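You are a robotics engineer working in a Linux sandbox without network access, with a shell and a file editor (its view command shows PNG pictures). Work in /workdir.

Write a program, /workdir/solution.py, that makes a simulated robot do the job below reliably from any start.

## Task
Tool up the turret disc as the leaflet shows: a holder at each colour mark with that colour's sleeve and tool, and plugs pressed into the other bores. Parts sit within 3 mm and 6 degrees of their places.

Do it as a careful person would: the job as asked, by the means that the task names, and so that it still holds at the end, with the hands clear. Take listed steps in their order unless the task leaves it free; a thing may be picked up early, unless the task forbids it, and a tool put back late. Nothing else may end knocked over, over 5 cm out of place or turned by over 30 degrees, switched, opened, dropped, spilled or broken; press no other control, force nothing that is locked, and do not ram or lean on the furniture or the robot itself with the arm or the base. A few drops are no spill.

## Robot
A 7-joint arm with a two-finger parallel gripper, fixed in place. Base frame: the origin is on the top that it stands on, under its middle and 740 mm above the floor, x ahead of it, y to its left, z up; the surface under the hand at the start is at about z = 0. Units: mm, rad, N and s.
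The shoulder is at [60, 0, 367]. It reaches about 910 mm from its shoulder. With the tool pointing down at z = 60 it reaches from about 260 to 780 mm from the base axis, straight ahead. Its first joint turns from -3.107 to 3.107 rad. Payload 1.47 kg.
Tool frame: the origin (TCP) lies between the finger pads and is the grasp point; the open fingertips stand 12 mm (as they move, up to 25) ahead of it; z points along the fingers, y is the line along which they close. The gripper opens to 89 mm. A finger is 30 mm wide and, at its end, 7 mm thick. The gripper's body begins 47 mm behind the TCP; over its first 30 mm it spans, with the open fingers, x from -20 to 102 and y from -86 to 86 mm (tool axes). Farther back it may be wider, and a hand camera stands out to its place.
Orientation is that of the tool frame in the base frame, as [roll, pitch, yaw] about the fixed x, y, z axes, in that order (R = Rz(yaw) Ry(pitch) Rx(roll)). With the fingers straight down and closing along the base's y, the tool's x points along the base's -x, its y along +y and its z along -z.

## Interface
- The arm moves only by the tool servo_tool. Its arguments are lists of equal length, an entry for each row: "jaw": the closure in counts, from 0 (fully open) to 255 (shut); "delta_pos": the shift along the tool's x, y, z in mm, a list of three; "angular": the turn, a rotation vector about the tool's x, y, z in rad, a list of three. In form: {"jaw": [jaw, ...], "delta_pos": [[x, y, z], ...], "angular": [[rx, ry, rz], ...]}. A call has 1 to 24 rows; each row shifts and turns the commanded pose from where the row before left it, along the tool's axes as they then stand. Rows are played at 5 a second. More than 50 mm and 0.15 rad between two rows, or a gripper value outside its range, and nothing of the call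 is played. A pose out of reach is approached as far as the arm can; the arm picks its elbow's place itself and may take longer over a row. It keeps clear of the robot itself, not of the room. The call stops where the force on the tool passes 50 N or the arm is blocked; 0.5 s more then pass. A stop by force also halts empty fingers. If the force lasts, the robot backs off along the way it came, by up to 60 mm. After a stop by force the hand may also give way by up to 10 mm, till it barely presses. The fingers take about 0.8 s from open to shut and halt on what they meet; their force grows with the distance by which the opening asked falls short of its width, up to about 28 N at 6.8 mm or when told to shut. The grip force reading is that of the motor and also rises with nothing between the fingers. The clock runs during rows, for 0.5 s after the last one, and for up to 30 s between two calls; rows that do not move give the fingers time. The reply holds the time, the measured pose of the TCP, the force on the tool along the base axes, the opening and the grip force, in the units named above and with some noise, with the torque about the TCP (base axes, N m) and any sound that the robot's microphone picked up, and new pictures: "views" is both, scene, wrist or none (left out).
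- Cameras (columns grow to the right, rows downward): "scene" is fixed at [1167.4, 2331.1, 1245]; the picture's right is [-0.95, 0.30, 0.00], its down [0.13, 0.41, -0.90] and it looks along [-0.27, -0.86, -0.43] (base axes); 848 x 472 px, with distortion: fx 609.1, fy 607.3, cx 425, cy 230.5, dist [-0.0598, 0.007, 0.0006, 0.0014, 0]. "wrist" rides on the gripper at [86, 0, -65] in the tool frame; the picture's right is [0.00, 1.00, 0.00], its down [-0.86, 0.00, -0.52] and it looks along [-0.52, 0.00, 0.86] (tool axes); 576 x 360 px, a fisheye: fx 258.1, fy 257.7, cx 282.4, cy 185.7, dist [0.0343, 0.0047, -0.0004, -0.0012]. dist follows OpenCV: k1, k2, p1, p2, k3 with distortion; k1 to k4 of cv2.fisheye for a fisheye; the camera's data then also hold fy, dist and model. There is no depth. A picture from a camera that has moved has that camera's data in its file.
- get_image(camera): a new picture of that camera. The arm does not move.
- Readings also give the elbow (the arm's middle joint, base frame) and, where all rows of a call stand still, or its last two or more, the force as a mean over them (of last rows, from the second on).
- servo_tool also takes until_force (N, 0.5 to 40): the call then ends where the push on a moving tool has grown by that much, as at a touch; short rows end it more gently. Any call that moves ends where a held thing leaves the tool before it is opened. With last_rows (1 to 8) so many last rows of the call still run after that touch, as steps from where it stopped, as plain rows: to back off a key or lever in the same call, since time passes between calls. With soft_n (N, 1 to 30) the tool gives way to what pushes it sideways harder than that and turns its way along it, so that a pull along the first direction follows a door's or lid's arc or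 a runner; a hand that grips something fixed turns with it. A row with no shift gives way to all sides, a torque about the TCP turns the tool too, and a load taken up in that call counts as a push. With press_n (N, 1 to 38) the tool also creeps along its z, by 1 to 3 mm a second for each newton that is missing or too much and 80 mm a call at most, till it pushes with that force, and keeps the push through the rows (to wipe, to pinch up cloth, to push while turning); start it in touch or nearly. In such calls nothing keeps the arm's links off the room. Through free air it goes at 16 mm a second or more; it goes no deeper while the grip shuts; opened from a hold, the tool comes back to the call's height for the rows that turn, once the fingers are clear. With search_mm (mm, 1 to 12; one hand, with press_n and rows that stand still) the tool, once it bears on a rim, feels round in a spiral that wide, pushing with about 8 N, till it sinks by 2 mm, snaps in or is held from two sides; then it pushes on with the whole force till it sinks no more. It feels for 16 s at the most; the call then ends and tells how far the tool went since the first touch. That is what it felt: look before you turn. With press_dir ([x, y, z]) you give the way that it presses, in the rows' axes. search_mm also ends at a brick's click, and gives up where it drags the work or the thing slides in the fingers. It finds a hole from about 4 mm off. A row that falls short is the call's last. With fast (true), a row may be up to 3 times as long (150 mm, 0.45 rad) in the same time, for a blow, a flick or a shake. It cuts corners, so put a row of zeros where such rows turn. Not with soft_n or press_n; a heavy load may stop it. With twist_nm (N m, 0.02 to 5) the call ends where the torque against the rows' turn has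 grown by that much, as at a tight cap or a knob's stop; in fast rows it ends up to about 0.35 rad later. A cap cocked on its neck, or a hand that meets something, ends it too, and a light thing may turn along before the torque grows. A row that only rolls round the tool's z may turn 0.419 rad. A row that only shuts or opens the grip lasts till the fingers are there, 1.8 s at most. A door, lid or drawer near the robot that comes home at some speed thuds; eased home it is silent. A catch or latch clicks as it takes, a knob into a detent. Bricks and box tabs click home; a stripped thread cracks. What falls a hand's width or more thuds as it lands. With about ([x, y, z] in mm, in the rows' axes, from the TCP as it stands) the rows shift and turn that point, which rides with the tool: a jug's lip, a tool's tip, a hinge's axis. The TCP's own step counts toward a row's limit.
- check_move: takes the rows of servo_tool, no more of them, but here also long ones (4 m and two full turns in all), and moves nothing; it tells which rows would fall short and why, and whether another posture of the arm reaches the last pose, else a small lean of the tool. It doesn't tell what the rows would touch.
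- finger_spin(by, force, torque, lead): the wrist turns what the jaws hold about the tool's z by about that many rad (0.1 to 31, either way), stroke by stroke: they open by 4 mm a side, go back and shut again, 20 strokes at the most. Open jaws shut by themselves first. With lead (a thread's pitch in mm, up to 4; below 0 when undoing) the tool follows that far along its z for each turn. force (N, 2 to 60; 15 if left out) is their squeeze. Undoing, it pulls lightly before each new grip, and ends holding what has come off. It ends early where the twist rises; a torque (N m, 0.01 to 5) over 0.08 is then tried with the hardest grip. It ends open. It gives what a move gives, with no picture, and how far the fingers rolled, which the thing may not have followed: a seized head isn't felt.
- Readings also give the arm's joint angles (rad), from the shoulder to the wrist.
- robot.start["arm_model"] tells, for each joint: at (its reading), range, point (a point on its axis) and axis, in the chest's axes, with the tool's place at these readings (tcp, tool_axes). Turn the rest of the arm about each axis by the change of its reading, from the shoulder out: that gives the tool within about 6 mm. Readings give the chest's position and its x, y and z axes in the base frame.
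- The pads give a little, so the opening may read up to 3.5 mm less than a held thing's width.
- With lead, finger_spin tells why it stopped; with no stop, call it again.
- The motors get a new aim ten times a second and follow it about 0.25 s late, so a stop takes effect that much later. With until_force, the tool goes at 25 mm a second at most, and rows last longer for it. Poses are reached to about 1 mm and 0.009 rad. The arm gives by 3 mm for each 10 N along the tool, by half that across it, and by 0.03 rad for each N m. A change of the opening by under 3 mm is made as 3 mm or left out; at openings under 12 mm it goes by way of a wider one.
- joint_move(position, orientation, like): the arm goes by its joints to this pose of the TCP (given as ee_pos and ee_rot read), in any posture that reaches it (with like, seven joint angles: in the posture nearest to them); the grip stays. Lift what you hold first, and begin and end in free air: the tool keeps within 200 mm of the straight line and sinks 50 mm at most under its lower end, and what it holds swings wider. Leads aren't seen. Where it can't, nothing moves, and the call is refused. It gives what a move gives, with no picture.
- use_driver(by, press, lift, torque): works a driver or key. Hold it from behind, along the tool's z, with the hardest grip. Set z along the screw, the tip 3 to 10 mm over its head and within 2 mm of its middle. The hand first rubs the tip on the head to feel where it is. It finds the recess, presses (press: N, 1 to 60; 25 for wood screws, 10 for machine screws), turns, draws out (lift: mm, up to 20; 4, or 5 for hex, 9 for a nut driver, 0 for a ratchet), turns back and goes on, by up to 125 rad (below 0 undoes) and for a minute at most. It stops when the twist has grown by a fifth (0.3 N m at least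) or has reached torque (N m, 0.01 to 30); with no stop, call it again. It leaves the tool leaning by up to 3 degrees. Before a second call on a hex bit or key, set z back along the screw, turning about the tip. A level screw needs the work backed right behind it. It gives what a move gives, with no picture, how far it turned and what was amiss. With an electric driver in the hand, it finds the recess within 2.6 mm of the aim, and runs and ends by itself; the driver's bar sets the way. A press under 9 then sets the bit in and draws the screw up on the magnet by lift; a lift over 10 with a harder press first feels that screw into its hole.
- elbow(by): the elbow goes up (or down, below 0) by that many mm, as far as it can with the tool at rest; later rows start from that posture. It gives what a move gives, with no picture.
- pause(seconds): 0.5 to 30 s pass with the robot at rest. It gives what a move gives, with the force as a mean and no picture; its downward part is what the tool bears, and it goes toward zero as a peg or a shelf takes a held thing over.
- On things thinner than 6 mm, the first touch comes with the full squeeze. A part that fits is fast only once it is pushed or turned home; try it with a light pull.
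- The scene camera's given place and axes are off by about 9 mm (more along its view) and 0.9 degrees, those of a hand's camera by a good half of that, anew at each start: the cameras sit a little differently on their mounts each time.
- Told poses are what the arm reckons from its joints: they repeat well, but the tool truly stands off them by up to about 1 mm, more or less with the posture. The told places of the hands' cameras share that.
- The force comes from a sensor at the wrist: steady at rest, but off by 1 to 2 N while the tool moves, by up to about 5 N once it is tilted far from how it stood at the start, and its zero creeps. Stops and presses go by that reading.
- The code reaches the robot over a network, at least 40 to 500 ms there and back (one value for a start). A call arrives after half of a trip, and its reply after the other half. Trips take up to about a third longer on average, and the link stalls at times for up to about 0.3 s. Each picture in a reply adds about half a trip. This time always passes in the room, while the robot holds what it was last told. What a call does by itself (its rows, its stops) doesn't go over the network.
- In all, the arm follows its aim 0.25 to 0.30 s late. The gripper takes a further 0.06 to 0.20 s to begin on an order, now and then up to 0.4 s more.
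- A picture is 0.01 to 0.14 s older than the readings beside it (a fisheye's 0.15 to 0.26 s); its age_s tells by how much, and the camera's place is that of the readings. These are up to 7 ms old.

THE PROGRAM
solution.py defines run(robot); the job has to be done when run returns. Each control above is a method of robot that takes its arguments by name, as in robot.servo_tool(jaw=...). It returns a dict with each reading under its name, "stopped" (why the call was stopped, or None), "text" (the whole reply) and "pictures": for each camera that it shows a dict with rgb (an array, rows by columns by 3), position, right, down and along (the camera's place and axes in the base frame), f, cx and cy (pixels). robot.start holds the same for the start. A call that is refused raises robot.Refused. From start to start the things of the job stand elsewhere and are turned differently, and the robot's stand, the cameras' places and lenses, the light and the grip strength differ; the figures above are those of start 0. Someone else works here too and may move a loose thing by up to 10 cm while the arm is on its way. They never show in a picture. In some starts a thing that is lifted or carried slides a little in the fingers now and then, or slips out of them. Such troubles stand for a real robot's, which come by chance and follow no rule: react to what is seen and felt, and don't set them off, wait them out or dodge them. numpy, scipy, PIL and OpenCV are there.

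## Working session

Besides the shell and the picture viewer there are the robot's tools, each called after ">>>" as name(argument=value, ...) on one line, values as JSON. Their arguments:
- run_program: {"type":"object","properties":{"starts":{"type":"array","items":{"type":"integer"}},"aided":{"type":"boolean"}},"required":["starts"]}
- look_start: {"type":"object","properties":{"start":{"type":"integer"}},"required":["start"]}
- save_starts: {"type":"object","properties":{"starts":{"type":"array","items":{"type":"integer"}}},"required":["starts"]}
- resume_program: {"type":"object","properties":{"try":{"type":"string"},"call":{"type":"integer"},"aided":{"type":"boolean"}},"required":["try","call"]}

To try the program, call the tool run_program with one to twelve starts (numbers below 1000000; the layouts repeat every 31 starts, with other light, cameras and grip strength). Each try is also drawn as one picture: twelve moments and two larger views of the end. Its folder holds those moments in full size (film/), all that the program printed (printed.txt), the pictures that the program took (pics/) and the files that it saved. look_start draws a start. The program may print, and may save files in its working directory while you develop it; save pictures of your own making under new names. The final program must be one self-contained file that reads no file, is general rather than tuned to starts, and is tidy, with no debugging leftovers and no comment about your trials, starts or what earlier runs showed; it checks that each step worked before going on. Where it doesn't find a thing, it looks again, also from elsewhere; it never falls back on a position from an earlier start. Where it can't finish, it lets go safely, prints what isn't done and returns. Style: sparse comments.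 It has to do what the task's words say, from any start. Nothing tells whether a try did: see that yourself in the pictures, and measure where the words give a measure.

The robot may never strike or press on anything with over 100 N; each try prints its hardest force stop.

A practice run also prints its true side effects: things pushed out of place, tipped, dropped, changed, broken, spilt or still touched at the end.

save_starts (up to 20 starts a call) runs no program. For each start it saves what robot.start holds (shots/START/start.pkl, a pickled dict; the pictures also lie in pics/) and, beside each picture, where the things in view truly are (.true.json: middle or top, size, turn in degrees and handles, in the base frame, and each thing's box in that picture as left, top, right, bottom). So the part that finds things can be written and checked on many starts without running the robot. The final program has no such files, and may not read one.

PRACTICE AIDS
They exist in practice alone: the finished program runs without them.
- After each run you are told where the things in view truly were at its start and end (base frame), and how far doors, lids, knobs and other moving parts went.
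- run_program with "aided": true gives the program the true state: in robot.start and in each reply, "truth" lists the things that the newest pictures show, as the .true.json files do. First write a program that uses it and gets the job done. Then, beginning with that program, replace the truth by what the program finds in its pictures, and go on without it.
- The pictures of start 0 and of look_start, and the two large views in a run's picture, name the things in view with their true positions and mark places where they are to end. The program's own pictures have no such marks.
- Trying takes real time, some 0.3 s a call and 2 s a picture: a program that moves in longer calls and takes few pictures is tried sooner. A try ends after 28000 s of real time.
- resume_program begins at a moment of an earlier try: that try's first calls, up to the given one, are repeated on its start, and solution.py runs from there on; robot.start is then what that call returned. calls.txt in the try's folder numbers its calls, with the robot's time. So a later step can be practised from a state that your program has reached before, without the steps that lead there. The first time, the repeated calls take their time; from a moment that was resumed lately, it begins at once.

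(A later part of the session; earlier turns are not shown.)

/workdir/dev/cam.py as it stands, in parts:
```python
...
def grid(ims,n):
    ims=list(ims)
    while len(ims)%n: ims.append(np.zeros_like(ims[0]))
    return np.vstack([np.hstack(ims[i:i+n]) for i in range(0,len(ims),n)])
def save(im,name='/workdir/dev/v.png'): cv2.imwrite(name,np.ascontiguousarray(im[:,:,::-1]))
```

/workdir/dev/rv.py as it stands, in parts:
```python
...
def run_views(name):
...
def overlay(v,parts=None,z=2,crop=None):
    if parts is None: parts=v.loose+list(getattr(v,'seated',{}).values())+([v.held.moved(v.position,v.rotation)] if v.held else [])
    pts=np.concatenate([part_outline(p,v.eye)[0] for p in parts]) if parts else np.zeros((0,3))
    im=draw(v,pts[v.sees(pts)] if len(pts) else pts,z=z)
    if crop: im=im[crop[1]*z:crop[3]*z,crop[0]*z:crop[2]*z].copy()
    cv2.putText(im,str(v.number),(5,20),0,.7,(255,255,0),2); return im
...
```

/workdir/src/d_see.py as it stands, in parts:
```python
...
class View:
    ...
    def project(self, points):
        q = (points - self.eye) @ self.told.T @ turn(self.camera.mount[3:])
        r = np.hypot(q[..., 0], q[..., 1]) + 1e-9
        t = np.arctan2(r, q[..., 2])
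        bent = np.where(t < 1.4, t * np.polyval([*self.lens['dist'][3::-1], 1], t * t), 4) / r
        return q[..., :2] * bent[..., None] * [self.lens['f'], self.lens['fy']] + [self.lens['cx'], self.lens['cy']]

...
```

```bash
cd /workdir; cat dev/mv.py dev/tr.py dev/edit.py; wc -l runs/020_*/log.txt; tail -75 runs/020_start166/log.txt | cut -c1-230
```

```text
# mv.py [c] run:view ...
from rv import *
a=sys.argv[1:]; crop=a[0]=='c'; a=a[crop:]; cache={}; ims=[]
for t in a:
    r,k=t.split(':')
    if r not in cache: cache[r]=run_views(r if '_' in r else '*_start'+r)[1]
    v=cache[r][int(k)]
    ims.append(overlay(v,z=2,crop=(150,70,420,360)) if crop else overlay(v,z=1))
cam.save(cam.grid(ims,3))
# tr.py RUN name : changes in the true pose of the named parts
import pickle,sys,numpy as np
d=pickle.load(open('../runs/%s/views.pkl'%sys.argv[1],'rb')); seen=[]
for k,v in enumerate(d['views']):
    for x in v['truth'] or []:
        if sys.argv[2] in x['name'] and not any(np.abs(np.array(x['centre'])-s).max()<2 for s in seen):
            seen.append(np.array(x['centre'])); print(k,v['n'],x['name'],x['centre'],x['yaw'],x['tilt'],x.get('foot_top_z'))
def edit(p,*pairs):
    p='/workdir/src/'+p+'.py'
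    s=open(p).read()
    for a,b in pairs:
        assert s.count(a)==1,(p,a,s.count(a))
        s=s.replace(a,b)
    open(p,'w').write(s)
   513 runs/020_start158/log.txt
   321 runs/020_start166/log.txt
   281 runs/020_start171/log.txt
   269 runs/020_start178/log.txt
   451 runs/020_start181/log.txt
   403 runs/020_start182/log.txt
   491 runs/020_start183/log.txt
   530 runs/020_start184/log.txt
   368 runs/020_start185/log.txt
  3627 total
 512 1028.4     swing off True [-0.  -0.   0.3  2.2  0.   0.9 -0. ] [ 0.3 -0.   0.   2.2  0.   0.9 -0. ]
 513 1029.5   held v123 dfoot [ 1.2 -0.7  0.7] dhead [ 0.6 -0.6  0.7] ang 0.7 0.53 w 20.0 0s
 513 1029.5   drift v123 [ 0.2 -0.1 -0.3]
 515 1033.7   held v124 dfoot [ 0.8 -0.4  0.4] dhead [ 0.4 -0.3  0.4] ang 0.5 0.67 w 20.0 0s
 515 1033.7   drift v124 [ 0.2 -0.1 -0.3]
 519 1040.3   inserted foot [ 1.1  0.3 -0.7] F [-2.9 -0.2  4.5]
 522 1046.2   drift v125 [ 0.5 -0.3 -0.1]
 522 1046.2   seen proud -0.0 v125 0.57
 522 1046.2 fit done 72s
 522 1046.2   plan 214s 11.48133614147887
 522 1046.2 LAY twist drill f[ 177.6 -251.2   34. ] a[0.259 0.966 0.   ] s0.00
 522 1046.2 pick  twist drill f[ 247.9 -193.9    6. ] a[0. 0. 1.] s0.86 
        held twist drill f[-68.8   0.   21.6] a[ 1.  0. -0.] s0.00 short 0.0 cost 11.5 
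        pick yaw 95 tz [-0.1  1.  -0. ] w 30 lift 26 c 2.1 q [-1.6  1.3  0.5  1.6  0.   1.9 -2.7] out [ 0.1 -0.7  0.7] away [0. 0. 1.] 
        put  yaw 75 tz [ 0. -0. -1.] w 23 lift 6 c 3.9 q [-0.9  0.1 -0.   3.1  0.  -0.1 -2.2] out [-0.  0.  1.] away [0. 0. 1.]
 528 1086.9   refit v126 twist drill [-0.  -0.3  0. ] ang 0.0 0.76
 531 1091.6   refit v127 twist drill [ 0.1 -0.3  0. ] ang 0.0 0.68
 534 1098.2 set down twist drill f[ 177.6 -251.2   34. ] a[0.259 0.966 0.   ] s0.00
 539 1105.5   held v128 dfoot [0.  0.1 0.6] dhead [0.  0.1 0.6] ang -0.1 0.89 w 16.1 0s
 541 1111.0     stop: stopped in row 8: the force on the tool changed by as much as was asked; the commanded pose now lies on the ro [] [ 194.3 -185.4   53.2] F [ 0.2  0.1 -0.8] w 16.1
 543 1115.4 SURVEY
 581 1179.5 review 12
 581 1179.5 loose 36s 3/3 views 15 v143 
        twist drill f[ 176. -250.   34.] a[0.26  0.966 0.   ] s0.98 err [0.2 0.4 2. ] tilt 90/90
 596 1221.1 loose 10s 3/3 views 20 v148 
        twist drill f[ 175.7 -250.    34. ] a[0.261 0.965 0.   ] s0.80 err [-0.   0.4  2. ] tilt 90/90
 596 1221.1 == STEP twist drill 4
 596 1221.1 pick  twist drill f[ 175.7 -250.    34. ] a[0.261 0.965 0.   ] s0.80 
        held twist drill f[68.8  0.  21.6] a[-1.  0. -0.] s0.00 short 0.0 cost 10.8 
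        pick yaw -105 tz [ 0. -0. -1.] w 23 lift 6 c 4.8 q [-0.9  0.1 -0.   3.1  0.  -0.1  0.9] out [-0.  0.  1.] away [0. 0. 1.] 
        put  yaw 65 tz [-0.4 -0.9 -0. ] w 30 lift 48 c 0.5 q [ 0.7  1.1  0.   1.4 -0.5  2.1 -0.3] out [0.3 0.7 0.7] away [0. 0. 1.]
 599 1237.7   refit v149 twist drill [-0.7 -0.7  0. ] ang 0.3 0.82
 602 1242.5   refit v150 twist drill [ 0.6 -0.2  0. ] ang 0.4 0.73
 611 1258.8   held v151 dfoot [-0.1  0.1  2.9] dhead [-0.1 -0.   1. ] ang -2.0 0.90 w 15.6 1s
 611 1258.8   drift v151 [0. 0. 0.]
 613 1263.1   held v152 dfoot [ 0.4 -0.3  0.3] dhead [ 0.4 -0.3  0.2] ang -0.2 0.93 w 15.6 0s
 613 1263.1   drift v152 [ 0.2  0.5 -0.6]
 615 1268.8     stop: stopped in row 19: the force on the tool changed by as much as was asked; the commanded pose now lies on the r [] [394.4 131.2 140.7] F [-0.4 -0.2  0.6] w 15.6
 615 1268.8   inserted foot [ 0.1 -0.4  0. ] F [-0.4 -0.2  0.6]
 618 1274.5   drift v153 [ 0.5  0.2 -0.3]
 618 1274.5   seen proud 0.1 v153 0.89
 618 1274.5 fit done 65s
 618 1274.5 == STEP reamer 2
 618 1274.5 pick  reamer f[ 286.7 -155.1    6. ] a[0. 0. 1.] s0.96 
        held reamer f[  0.   0. 114.] a[ 0.  0. -1.] s0.00 short 0.0 cost 0.5 
        pick yaw -35 tz [ 0.  0. -1.] w 26 lift 26 c 0.4 q [-0.6 -0.1  0.   2.9 -0.   0.3  0. ] out [0. 0. 1.] away [0. 0. 1.] 
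        put  yaw -0 tz [ 0.  0. -1.] w 26 lift 48 c 0.1 q [ 0.  -0.2  0.   2.7 -0.   0.6  0. ] out [0. 0. 1.] away [0. 0. 1.]
 624 1283.9   refit v154 reamer [-0.2 -0.1  0. ] ang 0.0 0.87
 627 1288.7   refit v155 reamer [0.2 0.2 0. ] ang 0.0 0.91
 633 1298.9   held v156 dfoot [ 0.1 -0.6  0.4] dhead [ 0.1 -0.5  0.4] ang 0.1 0.94 w 11.7 0s
 633 1298.9   drift v156 [-0.1  0.3 -0.6]
 635 1303.0   held v157 dfoot [ 0.4 -0.1  0.4] dhead [ 0.2 -0.1  0.4] ang 0.2 0.92 w 11.7 0s
 635 1303.0   drift v157 [ 0.   0.3 -0.6]
 637 1309.9     stop: stopped in row 19: the force on the tool changed by as much as was asked; the commanded pose now lies on the r [] [384.4   6.1 186.6] F [0.9 0.1 0.2] w 11.7
 637 1309.9   inserted foot [ 0.3  0.2 -0.6] F [0.9 0.1 0.2]
 640 1315.3   drift v158 [-0.1  0.2 -0.4]
 640 1315.3   seen proud -0.3 v158 0.56
 640 1315.3 fit done 52s
 640 1315.3   plan 294s 14.970605756541689
 640 1315.3 LAY spot drill f[ 355.  -106.9   31. ] a[-0.468  0.884  0.   ] s0.00
 640 1315.3 pick  spot drill f[ 325.4 -116.3    6. ] a[0. 0. 1.] s0.91 
        held spot drill f[-49.9   0.   63.6] a[ 0.799  0.    -0.602] s0.00 short 0.0 cost 15.0 
        pick yaw 20 tz [ 0.8  0.3 -0.6] w 24 lift 26 c 1.5 q [-1.1  0.9 -0.2  2.8 -1.4 -1.1 -0.6] out [0. 0. 1.] away [0. 0. 1.] 
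        put  yaw 110 tz [ 0.4 -0.5 -0.8] w 17 lift 6 c 7.0 q [ 0.3  0.3 -0.1  2.9 -2.1  0.6  0.3] out [-0.3  0.3  0.9] away [0. 0. 1.]
 647 1355.8   refit v159 spot drill [-3.2 -1.3  0. ] ang 0.0 0.54
 650 1360.8   refit v160 spot drill [-0.8 -0.3  0. ] ang 0.0 0.36
 653 1367.3 set down spot drill f[ 355.  -106.9   31. ] a[-0.468  0.884  0.   ] s0.00
 657 1374.9   held v161 dfoot [3.  0.5 3.5] dhead [0.2 0.4 0.2] ang 4.8 0.56 w 9.9 1s
 659 1377.4   held v162 dfoot [-0.1  0.1 -0.1] dhead [-0.1  0.1 -0.1] ang -0.1 0.66 w 9.9 1s
 663 1387.3 SURVEY
 703 1455.3 review 14
 703 1455.3 loose 2s 1/1 views 15 v177 
        spot drill f[489.1   6.5  67.8] a[-0.001 -0.001  1.   ] s0.54 NO TRUTH
 714 1479.1 review 15
 717 1485.4 END 2773s
```

```bash
cd /workdir/dev; cat rv.py lod.py offjob.py fnd.py; python3 mv.py 020_start166:174 020_start166:175 020_start166:176 020_start166:177 020_start166:178 020_start166:179
```

```text
from data import *
def run_views(name):
    d=pickle.load(open(glob.glob(f'/workdir/runs/{name}/views.pkl')[0],'rb')); c=Camera(); c.mount,c.gain=d['mount'],d['gain']
    vs=[]
    for k,o in enumerate(d['views']):
        v=View(c,o['pic'],o['position'],o['rotation'],o['width']); v.o=o; v.number=k; vs.append(v)
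        v.held=o['held'] and Part(K[o['held'][0]],*o['held'][1:])
        v.loose=[Part(K[n],f,a) for n,f,a in o['loose']]
        if d['disc']: v.seated={(K[n],b):Part(K[n],Disc(*d['disc']).spot(b,z=K[n].seat_z)) for n,b in o['seated']}
    d['fix']=[Solid(*f) for f in d['fixtures']]
    if d['disc']:
        k=[i for i,f in enumerate(d['fix']) if abs(f.half[0]-DISC_FLAT)<1e-6]
        if k: d['fix'][k[0]:k[0]+9]=disc_solids(*d['disc'][0])
    return d,vs
def overlay(v,parts=None,z=2,crop=None):
    if parts is None: parts=v.loose+list(getattr(v,'seated',{}).values())+([v.held.moved(v.position,v.rotation)] if v.held else [])
    pts=np.concatenate([part_outline(p,v.eye)[0] for p in parts]) if parts else np.zeros((0,3))
    im=draw(v,pts[v.sees(pts)] if len(pts) else pts,z=z)
    if crop: im=im[crop[1]*z:crop[3]*z,crop[0]*z:crop[2]*z].copy()
    cv2.putText(im,str(v.number),(5,20),0,.7,(255,255,0),2); return im
if __name__=='__main__':
    d,vs=run_views(sys.argv[1]); a=sys.argv[2:]
    if a[0]=='c': cam.save(cam.grid([overlay(vs[int(k)],z=2,crop=(150,70,420,360)) for k in a[1:]],3))
    else: cam.save(cam.grid([overlay(vs[int(k)],z=1) for k in a],3))
from offjob import *
from t9 import surveys
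R={}
for name in sys.argv[1:]:
    job,d,vs=job_at(name,0)
    KK={q.name:q for q in (J.PLUG,J.HOLDER)+J.SLEEVES+J.TOOLS}
    gs=surveys(vs); last=[v for v in vs[-8:] if v.width>85]
    for g in gs[:2]+[last]:
        g=g[:24]; seated={(KK[n],b):job.seat((KK[n],b)) for n,b in g[-1].o['seated']}
        for step in job.steps:
            job.seated={s:p for s,p in seated.items() if s!=step}
            if not job.is_ready(step): continue
            if any(s[1]==step[1] and job.steps.index(s)>job.steps.index(step) for s in seated): continue
            seat=job.seat(step); sc=job.screens(); near=J.nearest_views(seat.head,g,sc); kind=seat.kind
            fits=[J.judged(J.fit_part(seat.moved(r*UP,np.eye(3)),near,sc,[0.4,0.4,3,0.01,0.01,0],(5,3,2)),near,sc) for r in np.arange(0,kind.mouth_z-kind.seat_z-4,6)]
            R.setdefault((kind.name if kind.group=='tool' else kind.group,step in seated),[]).append(max(f.score for f in fits))
        for v in g: v.maps.clear()
for k in sorted(R): print(k,len(R[k]),np.percentile(R[k],[0,10,50,90,100]))
# a Job without a robot, from a logged view
from rv import *
import types
J=load_src('a_model','b_plan','c_arm','d_see','e_find','f_job')
def job_at(name,k=None,where=None):
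    d,vs=run_views(name); v=vs[k] if k is not None else [v for v in vs if where(v)][-1]
    st=dict(d['start']); st['pictures']={'wrist':vs[0].lens,'scene':{'position':[1167,2331,1245]}}
    job=J.Job(types.SimpleNamespace(start=st)); KK={q.name:q for q in (J.PLUG,J.HOLDER)+J.SLEEVES+J.TOOLS}
    job.fixtures=[J.Solid(f.centre,f.axes,f.half,f.round,f.margin) for f in d['fix']]; job.unknown=[]
    job.disc=J.Disc(*d['disc']); job.bench=d['bench']; job.tool_rack=d['rack']
    job.body=[f for f in job.fixtures if abs(f.half[0]-DISC_FLAT)<1e-6]; marks=job.disc.marks
    job.steps=([(J.PLUG,k) for k in range(8) if k not in marks.values()]+[(J.HOLDER,k) for k in marks.values()]+[(kind,marks[kind.colour]) for kind in J.SLEEVES+J.TOOLS])
    job.loose=[J.Part(KK[p.kind.name],p.foot,p.axis) for p in v.loose]
    job.seated={(KK[n],b):job.seat((KK[n],b)) for n,b in v.o['seated']}
    return job,d,vs
# fnd.py RUN first last [extra views...] : re-run find_loose on a survey's views, from the state at the last of them
from offjob import *
def refind(run,ks,state=None):
    job,d,vs=job_at(run,state or ks[-1]); c=J.Camera(); c.mount,c.gain=d['mount'],d['gain']
    V=[J.View(c,vs[k].lens,vs[k].position,vs[k].rotation,vs[k].width) for k in ks]; job.camera=c
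    truth={}
    for k in ks:
        for x in vs[k].o['truth'] or []: truth[(x['name'],*np.round(np.array(x['centre'])/3))]=x
    t=time.time(); job.find_loose(V); print(run,'%d/%d'%(len(job.loose),len(job.undone())),'%.0fs'%(time.time()-t))
    for p in job.loose:
        m=p.at(p.kind.length/2); ts=[x for x in truth.values() if x['name']==p.kind.name]
        x=min(ts,key=lambda x:np.linalg.norm(m-x['centre'])) if ts else None
        if not p.upright or p.score<0.62 or not x or np.linalg.norm(m-x['centre'])>2.5: print('   ',p.kind.name,'%.2f'%p.score,m.round(1),p.axis,x and ((m-x['centre']).round(1),x['tilt'],x['yaw']))
    return job,V
if __name__=='__main__':
    a=list(map(int,sys.argv[2:])); refind(sys.argv[1],list(range(a[0],a[1]+1))+a[2:],a[1])
```

View /workdir/dev/v.png

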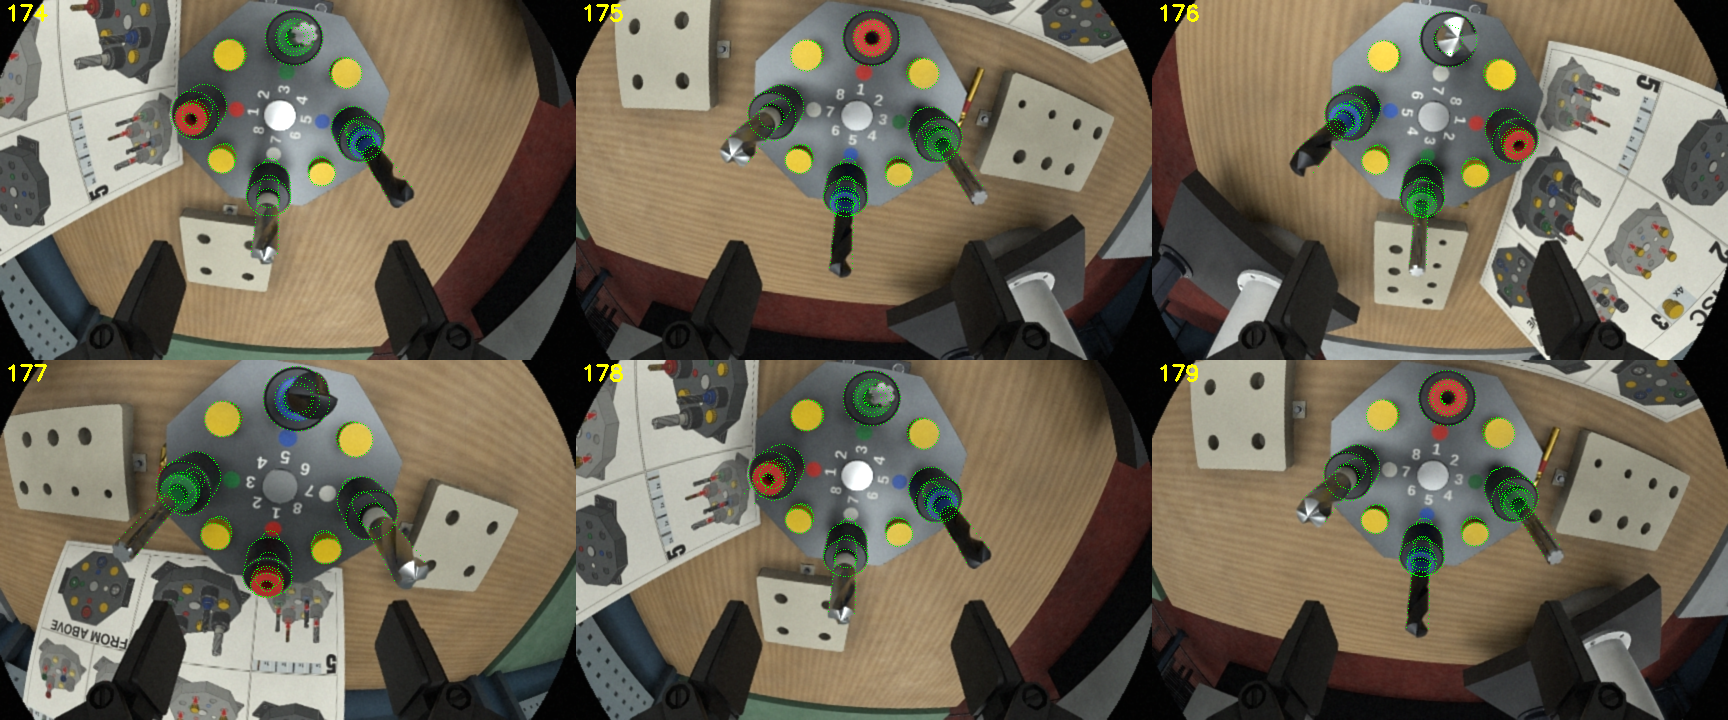

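```bash
cd /workdir; grep -n -A70 "LAY" runs/020_start171/log.txt | cut -c1-220 | head -130; cd dev; python3 tr.py 020_start171 plug
```

```text
68: 145  346.4 LAY blanking plug f[ 413.6 -121.2   14. ] a[-0.996  0.091  0.   ] s0.00
69- 145  346.4 pick  blanking plug f[ 357.9 -183.8    0. ] a[0. 0. 1.] s0.98 
70-        held blanking plug f[-14.4   0.   32.2] a[ 0.799  0.    -0.602] s0.00 short 9.1 cost 9.0 
71-        pick yaw -105 tz [-0.2 -0.8 -0.6] w 35 lift 6 c 1.9 q [ 0.1  1.1  0.1  2.   1.9 -1.   0. ] out [0. 0. 1.] away [0. 0. 1.] 
72-        put  yaw 175 tz [ 0.6 -0.1 -0.8] w 42 lift 6 c 1.8 q [-0.9  0.9  0.3  2.9 -0.2 -1.1  2.6] out [-0. -0.  1.] away [0. 0. 1.]
73- 151  376.2   refit v38 blanking plug [0.  0.6 0. ] ang 0.0 1.10
74- 154  382.1   refit v39 blanking plug [-0.   0.3  0. ] ang 0.0 1.05
75- 157  388.5 set down blanking plug f[ 413.6 -121.2   14. ] a[-0.996  0.091  0.   ] s0.00
76- 164  400.9   held v40 dfoot [0.4 0.9 0.6] dhead [0.5 0.9 0.7] ang -0.8 0.67 w 27.6 0s
77- 166  406.8     stop: stopped in row 7: the force on the tool changed by as much as was asked; the commanded pose now lies on the ro [] [ 383.8 -119.8   32.6] F [-0.2 -0.3  0.1] w 27.6
78- 168  411.8 SURVEY
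79- 206  483.9 review 3
80- 206  483.9 loose 22s 12/12 views 15 v55 
81-        red sleeve f[ 111.4 -297.8    9.5] a[ 0.312 -0.944  0.104] s0.88 err [ 0.4  0.2 -0.5] tilt 84/84
82- 221  534.7 loose 15s 12/12 views 20 v60 
83-        red sleeve f[ 111.9 -297.6    9.5] a[ 0.289 -0.952  0.104] s0.88 err [ 0.4  0.3 -0.5] tilt 84/84
84- 221  534.7 == STEP blanking plug 7
85- 221  534.7 pick  blanking plug f[ 401.  -121.2    0. ] a[0. 0. 1.] s0.72 
86-        held blanking plug f[ 0.   0.  39.4] a[ 0.  0. -1.] s0.00 short 0.0 cost 0.6 
87-        pick yaw -20 tz [ 0.  0. -1.] w 42 lift 6 c 0.1 q [-0.3  0.4  0.   2.6 -0.   0.1  0. ] out [0. 0. 1.] away [0. 0. 1.] 
88-        put  yaw -55 tz [ 0.  0. -1.] w 42 lift 20 c 0.3 q [-0.9  0.3  0.   2.5  0.   0.4  0. ] out [0. 0. 1.] away [0. 0. 1.]
89- 226  558.4   refit v61 blanking plug [ 0.4 -2.1  0. ] ang 0.0 0.59
90- 229  564.0   refit v62 blanking plug [-1.   1.5  0. ] ang 0.0 0.53
91- 234  574.3     swing off True [-0.6 -0.  -0.3  2.5 -0.   0.7  0.1] [-0.9 -0.   0.   2.5  0.   0.7  0. ]
92- 236  577.8   held v63 dfoot [-0.1 -0.2 -1.5] dhead [-0.1 -0.2 -1.5] ang -0.1 0.43 w 29.6 0s
93- 236  577.8   drift v63 [-0.   0.2  0.1]
94- 238  582.6   held v64 dfoot [ 0.  -0.1  0.6] dhead [ 0.  -0.1  0.6] ang 0.1 0.38 w 29.6 0s
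95- 238  582.6   drift v64 [ 0.1 -0.2  0.1]
96- 241  587.4     stop: stopped in row 6: the force on the tool changed by as much as was asked; the commanded pose now lies on the ro [] [ 303.8 -322.7  103.1] F [ 0.  -0.8  1.6] w 29.6
97- 242  597.6     stop: stopped in row 3: it sank and bears again, or is held from two sides; the commanded pose is now the measured o [] [ 303.2 -327.2  101.7] F [ 0.8 -1.   7.6] w 29.3
98- 242  597.6     press (10, 3) {'search_mm': 4} [ 303.2 -327.2  101.7] F [ 0.8 -1.   7.6]
99- 243  599.1     stop: stopped in row 3: the force on the tool changed by as much as was asked; the commanded pose now lies on the ro [] [ 303.3 -327.4  101.6] F [0.5 0.3 0.3] w 29.3
100- 244  606.2     stop: stopped in row 3: it sank and bears again, or is held from two sides; the commanded pose is now the measured o [] [ 305.3 -326.   100.6] F [-0.9  2.9  7.6] w 29.3
101- 244  606.2     press (10, 3) {'search_mm': 4} [ 305.3 -326.   100.6] F [-0.9  2.9  7.6]
102- 245  607.9     stop: stopped in row 3: the force on the tool changed by as much as was asked; the commanded pose now lies on the ro [] [ 305.1 -326.1  100.5] F [0.  0.3 0.8] w 29.3
103- 246  609.1   drift v65 [0.2 0.  0.3]
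104- 246  609.1   seen proud 5.0 v65 0.4
105- 247  611.2     press (18, 5) {} [ 305.  -326.2  100.3] F [-4.2  5.9 16.8]
106- 247  611.2   inserted foot [ 2.6 -3.8  7.8] F [-4.2  5.9 16.8]
107- 252  623.5     stop: stopped in row 12: the force on the tool changed by as much as was asked; the commanded pose now lies on the r [] [ 303.2 -320.   113.9] F [0.1 0.6 0.5] w 0.0
108- 253  625.6     press (28, 6) {} [ 303.3 -320.4  113.6] F [-6.5  9.2 24.5]
109- 254  627.5   pressed, proud 11.2
110- 255  628.8   drift v66 [-0.1  0.1 -0.1]
111- 255  628.8   seen proud 2.1 v66 0.66
112- 255  628.8   !! fit the blanking plug does not go home
113- 255  628.8 SURVEY
114- 292  700.9 review 3
115- 292  700.9 loose 12s 12/12 views 15 v81 
116-        red sleeve f[ 112.  -297.7    9.5] a[ 0.288 -0.952  0.104] s0.87 err [ 0.4  0.3 -0.5] tilt 84/84
117- 307  746.7 loose 19s 12/12 views 20 v86 
118-        blanking plug f[ 303.  -320.5   56.1] a[-0.001 -0.005  1.   ] s0.57 err [-3.   4.5 -7.9] tilt 0/92 
119-        red sleeve f[ 111.9 -297.7    9.5] a[ 0.293 -0.95   0.104] s0.86 err [ 0.4  0.2 -0.5] tilt 84/84
120- 312  772.6     swing off True [-0.6 -0.  -0.3  2.5 -0.   0.7 -1.9] [-0.9 -0.   0.   2.5  0.   0.7 -1.9]
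121- 314  776.6     swing off True [-0.6 -0.  -0.3  2.5 -0.   0.7 -0.6] [-0.9 -0.   0.   2.5  0.   0.7 -0.6]
122- 316  780.6     swing off True [-0.6 -0.  -0.3  2.4 -0.   0.7  0.6] [-0.9 -0.   0.   2.4  0.   0.7  0.6]
123- 318  784.7     swing off True [-0.6 -0.  -0.3  2.5 -0.   0.7  1.9] [-0.9 -0.   0.   2.5  0.   0.7  1.9]
124- 319  786.0 loose 25s 12/12 views 25 v91 
125-        blanking plug f[ 303.5 -320.7   56. ] a[ 0.005 -0.003  1.   ] s0.52 err [-2.5  4.2 -8. ] tilt 0/92 
126-        red sleeve f[ 111.8 -297.7    9.5] a[ 0.294 -0.95   0.104] s0.86 err [ 0.4  0.3 -0.5] tilt 84/84
127- 323  813.1     stop: stopped in row 12: the force on the tool changed by as much as was asked; the commanded pose now lies on the r [] [ 302.6 -320.   113.9] F [0.6 0.8 0.9] w 0.0
128- 324  815.2     press (28, 6) {} [ 302.9 -320.4  113.6] F [-5.5  8.9 24.5]
129- 325  817.1   pressed, proud 11.2
130- 326  818.5   drift v92 [-0.1  0.   0. ]
131- 326  818.5   seen proud 2.3 v92 0.69
132- 326  818.5 SURVEY
133- 363  893.2 review 3
134- 363  893.2 loose 22s 12/12 views 15 v107 
135-        red sleeve f[ 112.  -297.8    9.5] a[ 0.291 -0.951  0.104] s0.89 err [ 0.6  0.2 -0.5] tilt 84/84
136- 378  939.5 loose 28s 12/12 views 20 v112 
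137-        blanking plug f[ 303.  -320.4   56.3] a[-0.    -0.004  1.   ] s0.57 err [-3.   4.5 -7.7] tilt 0/92 
138-        red sleeve f[ 112.  -297.8    9.5] a[ 0.289 -0.952  0.104] s0.88 err [ 0.5  0.1 -0.5] tilt 84/84
0 2 blanking plug [619.0, -98.0, 12.0] 80.0 0 [0.0, 24.0]
0 2 blanking plug [506.0, -170.0, 12.0] 11.0 0 [0.0, 24.0]
0 2 blanking plug [357.0, -184.0, 12.0] 22.0 0 [0.0, 24.0]
0 2 blanking plug [287.0, -134.0, 12.0] 88.0 0 [0.0, 24.0]
24 73 blanking plug [199.0, -320.0, 138.0] -33.0 0 [126.0, 150.0]
25 75 blanking plug [198.0, -319.0, 86.0] -34.0 0 [74.0, 98.0]
26 86 blanking plug [198.0, -320.0, 66.0] -34.0 0 [54.0, 78.0]
29 101 blanking plug [198.0, -214.0, 138.0] 5.0 0 [126.0, 150.0]
30 103 blanking plug [198.0, -214.0, 85.0] 5.0 0 [73.0, 97.0]
31 116 blanking plug [198.0, -216.0, 66.0] 5.0 0 [54.0, 78.0]
35 132 blanking plug [303.0, -216.0, 138.0] 138.0 0 [126.0, 150.0]
36 134 blanking plug [303.0, -216.0, 87.0] 138.0 0 [75.0, 99.0]
37 145 blanking plug [302.0, -216.0, 66.0] 138.0 0 [54.0, 78.0]
40 164 blanking plug [401.0, -120.0, 72.0] -95.0 90 [52.0, 91.0]
41 174 blanking plug [402.0, -122.0, 14.0] -95.0 90 [-5.0, 33.0]
63 236 blanking plug [304.0, -318.0, 140.0] -130.0 90 [121.0, 160.0]
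64 238 blanking plug [306.0, -320.0, 87.0] -130.0 90 [68.0, 106.0]
65 246 blanking plug [307.0, -324.0, 76.0] -133.0 91 [56.0, 95.0]
```

```bash
cd /workdir; grep -n -A48 "LAY" runs/020_start178/log.txt | cut -c1-200 | head -110; cd dev; python3 tr.py 020_start178 plug
```

```text
9:  55  133.1 LAY blanking plug f[ 229.3 -460.1   14. ] a[0.839 0.544 0.   ] s0.00
10-  55  133.1 pick  blanking plug f[ 234.2 -486.6    0. ] a[0. 0. 1.] s1.04 
11-        held blanking plug f[ 1.   0.  37.9] a[-0.391  0.    -0.921] s0.00 short 6.4 cost 6.8 
12-        pick yaw 50 tz [-0.3 -0.3 -0.9] w 35 lift 6 c 1.4 q [-0.5  0.8 -0.5  2.2 -0.1  0.2 -1.7] out [0.1 0.2 1. ] away [0.4 0.  0.9] 
13-        put  yaw -147 tz [-0.8 -0.5 -0.4] w 42 lift 6 c 2.2 q [-0.3  1.1 -0.4  1.8 -0.8  1.   2.6] out [-0.  0.  1.] away [0. 0. 1.]
14-  61  173.5   refit v20 blanking plug [0.9 0.  0. ] ang 0.0 1.00
15-  64  178.1   refit v21 blanking plug [-0.3 -0.8  0. ] ang 0.0 0.79
16-  67  183.6 set down blanking plug f[ 229.3 -460.1   14. ] a[0.839 0.544 0.   ] s0.00
17-  70  189.0     stop: the held thing left the tool; the commanded pose is now the measured one [] [ 257.3 -439.1   87. ] F [ 0.2  1.2 -0.3] w 0.0
18-  71  191.8   !! set_down the blanking plug is not in the fingers
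19-  71  191.8 SURVEY
20- 113  255.4 review 0
21- 113  255.4 loose 24s 15/15 views 15 v36 
22-        red sleeve f[  -8.7 -292.6   12.3] a[ 0.711 -0.609  0.351] s0.87 err [-1.2 -0.2  2.9] tilt 69/67
23- 127  304.7 loose 21s 15/15 views 19 v40 
24-        red sleeve f[  -8.2 -292.6    8.9] a[ 0.682 -0.608  0.406] s0.81 err [-1.2 -0.2  0.6] tilt 66/67
25- 127  304.7 == STEP blanking plug 1
26- 127  304.7 pick  blanking plug f[ 453.5 -468.2    0. ] a[0. 0. 1.] s1.02 
27-        held blanking plug f[ 0.   0.  39.4] a[ 0.  0. -1.] s0.00 short 0.0 cost 0.6 
28-        pick yaw -50 tz [ 0.  0. -1.] w 42 lift 6 c 0.1 q [-0.9  0.9 -0.   1.6  0.   0.7  0. ] out [0. 0. 1.] away [0. 0. 1.] 
29-        put  yaw -95 tz [ 0.  0. -1.] w 42 lift 20 c 0.3 q [-1.7  0.3  0.   2.5 -0.   0.4 -0. ] out [0. 0. 1.] away [0. 0. 1.]
30- 132  327.9   refit v41 blanking plug [ 1.1 -0.1  0. ] ang 0.0 1.06
31- 135  332.5   refit v42 blanking plug [ 0.5 -0.   0. ] ang 0.0 0.98
32- 140  340.9     stop: the held thing left the tool; the commanded pose is now the measured one ['heard: thud'] [ 202.7 -444.4  188.7] F [-0.4  0.5 -0.3] w 0.0
33- 141  342.9   !! fit the blanking plug is not in the fingers
34- 141  342.9 SURVEY
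35- 181  403.5 review 0
36- 181  403.5 loose 44s 15/15 views 15 v57 
37-        blanking plug f[ 379.9 -274.6   24.1] a[ 0.023  0.011 -1.   ] s0.94 err [-2.9 -0.5  0.1] tilt 179/180 
38-        red sleeve f[  -8.2 -292.4   11.9] a[ 0.701 -0.624  0.346] s0.81 err [-0.8 -0.2  2.4] tilt 70/67
39- 210  477.1 loose 34s 15/15 views 24 v66 
40-        blanking plug f[ 381.  -274.8   23.5] a[ 0.011  0.047 -0.999] s0.92 err [-1.9 -0.2 -0.5] tilt 177/180 
41-        red sleeve f[  -8.1 -292.5    8.5] a[ 0.684 -0.609  0.402] s0.78 err [-1.1 -0.1  0.1] tilt 66/67
42- 210  477.1 == STEP blanking plug 1
43- 210  477.1 pick  blanking plug f[ 243.2 -273.9    0. ] a[0. 0. 1.] s0.98 
44-        held blanking plug f[ 0.   0.  39.4] a[ 0.  0. -1.] s0.00 short 0.0 cost 0.6 
45-        pick yaw -55 tz [ 0.  0. -1.] w 42 lift 6 c 0.1 q [-1.   0.4 -0.   2.7 -0.   0.1 -0. ] out [0. 0. 1.] away [0. 0. 1.] 
46-        put  yaw -95 tz [ 0.  0. -1.] w 42 lift 20 c 0.3 q [-1.7  0.3  0.   2.5 -0.   0.4 -0. ] out [0. 0. 1.] away [0. 0. 1.]
47- 215  514.8   refit v67 blanking plug [ 0.5 -0.1  0. ] ang 0.0 1.06
48- 218  519.3   refit v68 blanking plug [-0.   0.2  0. ] ang 0.0 0.99
49- 224  529.0   held v69 dfoot [0.  0.4 0.9] dhead [0.  0.4 0.9] ang -0.1 0.78 w 28.1 0s
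50- 224  529.0   drift v69 [ 0.3 -0.2 -0.1]
51- 226  533.1   held v70 dfoot [ 0.1  0.3 -0.2] dhead [ 0.1  0.3 -0.2] ang 0.1 0.91 w 28.1 0s
52- 226  533.1   drift v70 [ 0.3 -0.2  0.3]
53- 230  537.8     stop: stopped in row 8: the force on the tool changed by as much as was asked; the commanded pose now lies on the ro [] [  18.9 -401.3   98. ] F [-1.1 -0.4 -1.2] w 28.1
54- 231  539.5     press (18, 5) {} [  19.2 -401.8   95.5] F [-0.9  6.6 14.9]
55- 231  539.5   inserted foot [ 0.8 -0.1  1.1] F [-0.9  6.6 14.9]
56- 236  551.5     stop: stopped in row 14: the force on the tool changed by as much as was asked; the commanded pose now lies on the r [] [  17.4 -401.2  104.5] F [-0.6 -0.5 -1.1] w 0.0
57- 237  553.3     press (28, 6) {} [  17.7 -401.6  101.9] F [ 0.2  9.3 22.5]
0 2 blanking plug [456.0, -468.0, 12.0] 38.0 0 [0.0, 24.0]
0 2 blanking plug [377.0, -558.0, 12.0] 114.0 0 [0.0, 24.0]
0 2 blanking plug [236.0, -487.0, 12.0] -93.0 0 [0.0, 24.0]
0 2 blanking plug [245.0, -274.0, 12.0] -102.0 0 [0.0, 24.0]
22 77 blanking plug [240.0, -500.0, 14.0] -57.0 90 [-6.0, 33.0]
43 145 blanking plug [383.0, -274.0, 12.0] -106.0 180 [0.0, 24.0]
69 224 blanking plug [18.0, -402.0, 138.0] -142.0 1 [126.0, 151.0]
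70 226 blanking plug [19.0, -402.0, 87.0] -142.0 1 [75.0, 99.0]
71 239 blanking plug [19.0, -402.0, 66.0] -142.0 0 [54.0, 78.0]
74 252 blanking plug [92.0, -327.0, 139.0] 108.0 0 [126.0, 151.0]
75 254 blanking plug [94.0, -328.0, 86.0] 108.0 2 [73.0, 98.0]
76 267 blanking plug [93.0, -328.0, 66.0] 108.0 0 [54.0, 78.0]
78 274 blanking plug [238.0, -499.0, 14.0] -58.0 89 [-6.0, 34.0]
79 282 blanking plug [184.0, -502.0, 16.0] -149.0 102 [-6.0, 38.0]
108 381 blanking plug [167.0, -402.0, 143.0] 167.0 101 [122.0, 165.0]
109 383 blanking plug [168.0, -402.0, 92.0] 166.0 101 [70.0, 113.0]
110 394 blanking plug [167.0, -396.0, 76.0] 178.0 93 [55.0, 96.0]
```

```bash
cd /workdir; sed -n 58,135p runs/020_start178/log.txt | cut -c1-200
```

```text
 238  555.2   pressed, proud -0.5
 239  556.2   drift v71 [ 0.4 -0.  -0.1]
 239  556.2   seen proud -0.5 v71 1.09
 239  556.2 fit done 84s
 239  556.2 == STEP blanking plug 3
 239  556.2 pick  blanking plug f[ 374.5 -558.4    0. ] a[0. 0. 1.] s0.99 
        held blanking plug f[ 0.   0.  39.4] a[ 0.  0. -1.] s0.00 short 0.0 cost 0.7 
        pick yaw -80 tz [ 0.  0. -1.] w 42 lift 6 c 0.1 q [-1.1  1.  -0.   1.4  0.   0.8  0.3] out [0. 0. 1.] away [0. 0. 1.] 
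        put  yaw -85 tz [ 0.  0. -1.] w 42 lift 20 c 0.3 q [-1.5  0.1  0.   2.8 -0.   0.3  0. ] out [0. 0. 1.] away [0. 0. 1.]
 243  563.9   refit v72 blanking plug [0.4 0.1 0. ] ang 0.0 1.02
 246  568.4   refit v73 blanking plug [0.5 0.  0. ] ang 0.0 0.90
 252  578.1   held v74 dfoot [-0.7  1.1 -0. ] dhead [-0.5  1.  -0. ] ang -1.3 0.89 w 27.6 0s
 252  578.1   drift v74 [-0.  -0.1 -0.1]
 254  582.3   held v75 dfoot [ 0.2 -0.1  0.6] dhead [ 0.1 -0.1  0.6] ang 0.4 0.90 w 27.6 0s
 254  582.3   drift v75 [ 0.2 -0.4 -0.2]
 258  586.8     stop: stopped in row 7: the force on the tool changed by as much as was asked; the commanded pose now lies on the ro [] [  93.1 -327.3   97.6] F [-0.4 -0.8 -3.4] w 27.6
 259  588.4     press (18, 5) {} [  93.3 -327.5   92.8] F [-0.8  5.5 13.5]
 259  588.4   inserted foot [ 0.2  0.1 -0.7] F [-0.8  5.5 13.5]
 264  600.5     stop: stopped in row 14: the force on the tool changed by as much as was asked; the commanded pose now lies on the r [] [  91.5 -327.4  102.2] F [-0.8 -0.2 -0.1] w 0.0
 265  602.3     press (28, 6) {} [  91.5 -327.6  102. ] F [-1.9  9.5 25.3]
 266  604.1   pressed, proud -0.4
 267  605.1   drift v76 [ 0.1 -0.1  0.1]
 267  605.1   seen proud -0.1 v76 1.09
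 267  605.1 fit done 73s
 267  605.1 == STEP blanking plug 5
 267  605.1 pick  blanking plug f[ 239.1 -499.8    0. ] a[0. 0. 1.] s0.64 
        held blanking plug f[ 0.   0.  39.4] a[ 0.  0. -1.] s0.00 short 0.0 cost 2.6 
        pick yaw -100 tz [ 0.  0. -1.] w 35 lift 30 c 2.1 q [-1.2  0.7 -0.   2.  -0.   0.5  0.5] out [0.1 0.4 0.9] away [0. 0. 1.] 
        put  yaw -75 tz [ 0.  0. -1.] w 42 lift 20 c 0.3 q [-1.3  0.3 -0.   2.4 -0.   0.4 -0. ] out [0. 0. 1.] away [0. 0. 1.]
 271  611.0   refit v77 blanking plug [-0.2 -0.6  0. ] ang 0.0 0.58
 278  623.5   !! pick the blanking plug is not in the fingers
 278  623.5   !! fit the blanking plug is not in the fingers
 278  623.5 SURVEY
 318  688.1 review 2
 318  688.1 loose 32s 13/13 views 15 v93 
        blanking plug f[ 380.1 -274.8   24. ] a[ 0.009  0.028 -1.   ] s0.94 err [-2.8 -0.5  0. ] tilt 178/180 
        red sleeve f[ -11.1 -296.7   10.7] a[ 0.768 -0.519  0.375] s0.85 err [-2.5 -2.6  1.8] tilt 68/67
 347  757.4 loose 29s 13/13 views 24 v102 
        blanking plug f[ 381.3 -274.6   23.1] a[-0.019  0.033 -0.999] s0.94 err [-2.  -0.2 -0.9] tilt 178/180 
        red sleeve f[  -8.8 -292.4    8.9] a[ 0.699 -0.61   0.374] s0.81 err [-1.5  0.   0. ] tilt 68/67
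 347  757.4   plan 6s None
 347  757.4   plan 6s None
 347  757.4 pick  tool holder f[ 163.1 -524.7    0. ] a[0. 0. 1.] s0.72 
        held tool holder f[ 0.   0.  70.5] a[ 0.  0. -1.] s0.00 short 0.0 cost 0.8 
        pick yaw -70 tz [ 0.  0. -1.] w 58 lift 14 c 0.5 q [-1.4  0.6 -0.   2.   0.   0.5 -0.2] out [0. 0. 1.] away [-0.4 -0.7  0.5] 
        put  yaw -170 tz [ 0.  0. -1.] w 58 lift 6 c 0.4 q [-2.8  0.4 -0.1  2.4  0.1  0.4  0. ] out [0. 0. 1.] away [0. 0. 1.]
 351  794.2   refit v103 tool holder [ 0.2 -0.9  0. ] ang 0.0 0.56
 354  798.7   refit v104 tool holder [0.1 0.1 0. ] ang 0.0 0.46
 357  804.5 set down tool holder f[-359.9 -119.9    0. ] a[0. 0. 1.] s0.00
 362  812.8   held v105 dfoot [ 0.2 -0.1  0.8] dhead [ 0.1 -0.   0.8] ang 0.1 0.74 w 42.3 1s
 364  818.2     stop: stopped in row 9: the force on the tool changed by as much as was asked; the commanded pose now lies on the ro [] [-359.8 -120.    71.2] F [-1.  -0.7 -4. ] w 42.3
 366  822.6 == STEP blanking plug 5
 366  822.6 pick  blanking plug f[ 183.3 -504.7    0. ] a[0. 0. 1.] s0.73 
        held blanking plug f[ 0.   0.  39.4] a[ 0.  0. -1.] s0.00 short 0.0 cost 4.2 
        pick yaw -30 tz [ 0.  0. -1.] w 35 lift 14 c 3.7 q [-1.3  0.7 -0.   2.   0.   0.4 -0.8] out [ 0.3 -0.2  0.9] away [0. 0. 1.] 
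        put  yaw -75 tz [ 0.  0. -1.] w 42 lift 20 c 0.3 q [-1.3  0.3 -0.   2.4 -0.   0.4 -0. ] out [0. 0. 1.] away [0. 0. 1.]
 371  832.0   refit v106 blanking plug [0.2 1.7 0. ] ang 0.0 0.54
 374  836.6   refit v107 blanking plug [-1.2 -0.4  0. ] ang 0.0 0.46
 381  847.3   held v108 dfoot [ 0.1 -0.1  0.7] dhead [ 0.  -0.1  0.7] ang 0.1 0.44 w 29.9 0s
 381  847.3   drift v108 [ 0.1 -0.   0.6]
 383  851.4   held v109 dfoot [-0.   0.2 -0.2] dhead [-0.   0.2 -0.2] ang 0.0 0.47 w 29.9 0s
 383  851.4   drift v109 [ 0.1 -0.1  0.6]
 385  854.3     stop: stopped in row 6: the force on the tool changed by as much as was asked; the commanded pose now lies on the ro [] [ 165.8 -401.   102.4] F [-0.4 -0.2  0.1] w 29.9
 386  855.9     press (18, 5) {} [ 165.8 -403.1  101.4] F [-3.2  5.3 15.1]
 386  855.9   inserted foot [ 0.  -1.7  7.7] F [-3.2  5.3 15.1]
 391  867.3     stop: stopped in row 13: the force on the tool changed by as much as was asked; the commanded pose now lies on the r [] [ 166.3 -401.6  113.8] F [-0.5 -0.2  0. ] w 0.0
 392  869.2     press (28, 6) {} [ 166.2 -401.9  113.3] F [-2.3  9.6 23.9]
 393  870.8   pressed, proud 10.9
 394  871.8   drift v110 [ 0.1 -0.2  0.4]
 394  871.8   seen proud 5.0 v110 0.6
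 394  871.8   !! fit the blanking plug does not go home
 394  871.8 SURVEY
 434  935.3 review 2
 434  935.3 loose 45s 13/13 views 15 v125 
        blanking plug f[ 380.  -274.7   24.4] a[ 0.024  0.03  -0.999] s0.96 err [-2.7 -0.4  0.4] tilt 178/180 
        red sleeve f[ -12.6 -296.2   12.7] a[ 0.789 -0.529  0.313] s0.82 err [-3.6 -2.2  2.6] tilt 72/67
 463 1003.5 loose 88s 13/13 views 24 v134 
        blanking plug f[ 166.1 -399.8   55. ] a[-0.002  0.007  1.   ] s0.60 err [-0.9 -3.8 -9. ] tilt 0/93 
```

```bash
cd /workdir; grep -n -A62 "LAY core" runs/020_start158/log.txt | cut -c1-200 | head -90; cd dev; python3 tr.py 020_start158 core
```

```text
276: 610 1255.1 LAY core drill f[ -85.4 -235.3   36. ] a[ 0.994 -0.111  0.   ] s0.00
277- 610 1255.1 pick  core drill f[ -18.2 -262.7    6. ] a[0. 0. 1.] s0.77 
278-        held core drill f[-60.5   0.   21.6] a[ 1.  0. -0.] s0.00 short 0.0 cost 8.9 
279-        pick yaw 35 tz [ 0.8  0.6 -0. ] w 34 lift 26 c 2.2 q [-2.6  1.3  0.5  1.5  0.   1.9 -2.7] out [-0.6 -0.4  0.7] away [0. 0. 1.] 
280-        put  yaw -6 tz [-0. -0. -1.] w 27 lift 6 c 1.3 q [-1.9  0.2 -0.   3.  -0.   0.  -1.8] out [0. 0. 1.] away [-0.4  0.7  0.5]
281- 617 1295.6   refit v153 core drill [0.9 1.2 0. ] ang 0.0 0.65
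282- 620 1300.4   refit v154 core drill [-0.2 -0.1  0. ] ang 0.0 0.61
283- 623 1306.9 set down core drill f[ -85.4 -235.3   36. ] a[ 0.994 -0.111  0.   ] s0.00
284- 629 1315.4   held v155 dfoot [-0.  -0.3 -1.2] dhead [-0.  -0.3 -1. ] ang -0.3 0.72 w 19.9 0s
285- 631 1321.1     stop: stopped in row 8: the force on the tool changed by as much as was asked; the commanded pose now lies on the ro [] [ -26.3 -241.8   54.8] F [ 0.2 -0.3 -1.6] w 19.9
286- 633 1325.4 SURVEY
287- 669 1386.9 review 11
288- 669 1386.9 loose 135s 4/4 views 15 v170 
289-        core drill f[ -34.4 -240.8   36. ] a[-0.994  0.106  0.   ] s0.56 NO TRUTH
290- 685 1447.0 loose 122s 4/4 views 20 v175 
291-        core drill f[ -35.5 -240.5   36. ] a[-0.995  0.104  0.   ] s0.47 NO TRUTH
292- 685 1447.0 == STEP core drill 6
293- 685 1447.0 pick  core drill f[ -35.5 -240.5   36. ] a[-0.995  0.104  0.   ] s0.47 
294-        held core drill f[30.2  0.  74. ] a[-0.5    0.    -0.866] s0.00 short 0.0 cost 4.8 
295-        pick yaw -6 tz [ 0.9 -0.1 -0.5] w 34 lift 6 c 2.6 q [-2.7  1.3 -0.   1.5 -2.6 -1.3  0.2] out [-0. -0.  1.] away [0. 0. 1.] 
296-        put  yaw -30 tz [-0.4  0.2 -0.9] w 34 lift 38 c 0.5 q [-0.5  0.5  0.   1.8 -0.   1.3 -0. ] out [ 0.4 -0.2  0.9] away [0. 0. 1.]
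297- 692 1487.6   refit v176 core drill [-0.5  0.9  0. ] ang 0.4 0.52
298- 695 1492.3   refit v177 core drill [-0.5 -0.1  0. ] ang 0.1 0.50
299- 699 1499.8   !! pick the core drill is not in the fingers
300- 699 1499.8   !! fit the core drill is not in the fingers
301- 699 1499.8 SURVEY
302- 738 1562.4 review 11
303- 738 1562.4 loose 83s 4/4 views 15 v192 
304-        core drill f[ -94.3 -224.3   10.1] a[ 0.873 -0.26   0.413] s0.56 err [-14.3   2.4  -1.2] tilt 66/90
305- 754 1622.6 loose 42s 4/4 views 20 v197 
306-        core drill f[ -35.4 -240.5   36. ] a[-0.995  0.102  0.   ] s0.49 NO TRUTH
307- 754 1622.6 == STEP core drill 6
308- 754 1622.6 pick  core drill f[ -35.4 -240.5   36. ] a[-0.995  0.102  0.   ] s0.49 
309-        held core drill f[30.2  0.  74. ] a[-0.5    0.    -0.866] s0.00 short 0.0 cost 4.8 
310-        pick yaw -6 tz [ 0.9 -0.1 -0.5] w 34 lift 6 c 2.6 q [-2.7  1.3 -0.   1.5 -2.6 -1.3  0.2] out [-0. -0.  1.] away [0. 0. 1.] 
311-        put  yaw -30 tz [-0.4  0.2 -0.9] w 34 lift 38 c 0.5 q [-0.5  0.5  0.   1.8 -0.   1.3 -0. ] out [ 0.4 -0.2  0.9] away [0. 0. 1.]
312- 761 1663.1   refit v198 core drill [-0.5  1.1  0. ] ang 0.0 0.52
313- 764 1667.8   refit v199 core drill [-0.6 -0.5  0. ] ang 0.4 0.47
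314- 768 1675.5   !! pick the core drill is not in the fingers
315- 768 1675.5   !! fit the core drill is not in the fingers
316- 768 1675.5 SURVEY
317- 807 1735.7 review 11
318- 807 1735.7 loose 82s 4/4 views 15 v214 
319-        core drill f[-120.9 -231.4   36. ] a[ 0.994 -0.107  0.   ] s0.56 err [-34.3   3.7   2. ] tilt 90/90
320- 823 1796.0 loose 80s 4/4 views 20 v219 
321-        core drill f[ -35.6 -240.4   36. ] a[-0.995  0.101  0.   ] s0.47 NO TRUTH
322- 823 1796.0 == STEP twist drill 4
323- 823 1796.0 pick  twist drill f[  36.9 -262.6    6. ] a[0. 0. 1.] s0.78 
324-        held twist drill f[  0.    0.  119.1] a[ 0.  0. -1.] s0.00 short 0.0 cost 0.7 
325-        pick yaw -95 tz [ 0.  0. -1.] w 30 lift 26 c 0.5 q [-1.7 -0.2  0.   3.  -0.   0.4 -0. ] out [0. 0. 1.] away [0. 0. 1.] 
326-        put  yaw -25 tz [ 0.  0. -1.] w 30 lift 48 c 0.1 q [-0.5 -0.3  0.   2.7  0.   0.6 -0. ] out [0. 0. 1.] away [0. 0. 1.]
327- 827 1832.9   refit v220 twist drill [ 0.4 -0.1  0. ] ang 0.0 0.68
328- 830 1837.7   refit v221 twist drill [-0.5  0.3  0. ] ang 0.0 0.77
329- 837 1849.7   held v222 dfoot [-0.6 -0.5 -0.3] dhead [-0.3 -0.4 -0.3] ang -0.3 0.88 w 16.0 0s
330- 837 1849.7   drift v222 [ 0.1  0.2 -0.6]
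331- 839 1853.8   held v223 dfoot [ 0.4 -0.   0. ] dhead [ 0.2 -0.   0. ] ang 0.3 0.80 w 16.0 0s
332- 839 1853.8   drift v223 [ 0.   0.2 -0.4]
333- 843 1861.0   inserted foot [ 1.2 -0.5  0.3] F [-0.7  0.1  7. ]
334- 846 1866.9   drift v224 [-0.1 -0.1 -0.7]
335- 846 1866.9   seen proud 0.9 v224 0.64
336- 846 1866.9 fit done 91s
337- 846 1866.9 == STEP reamer 2
338- 846 1866.9 pick  reamer f[  92.  -262.5    6. ] a[0. 0. 1.] s0.93 
0 2 core drill [-17.0, -263.0, 61.0] 180.0 0 [6.0, 116.0]
155 629 core drill [-53.0, -204.0, 73.0] 84.0 90 [58.0, 87.0]
156 637 core drill [-32.0, -241.0, 34.0] 84.0 90 [20.0, 48.0]
```

```bash
cd /workdir/dev; python3 - <<'E'
from rv import *
d,vs=run_views('020_start158')
ims=[]
for k in (171,172,173,174,175,176):
    v=vs[k]; uv=v.project(np.array([-32,-241,34.])); x,y=int(uv[0]),int(uv[1])
    x=np.clip(x,90,486); y=np.clip(y,70,290)
    ims.append(overlay(v,z=3,crop=(x-90,y-70,x+90,y+70)))
cam.save(cam.grid(ims,3))
E
```

```text
(no output)
```

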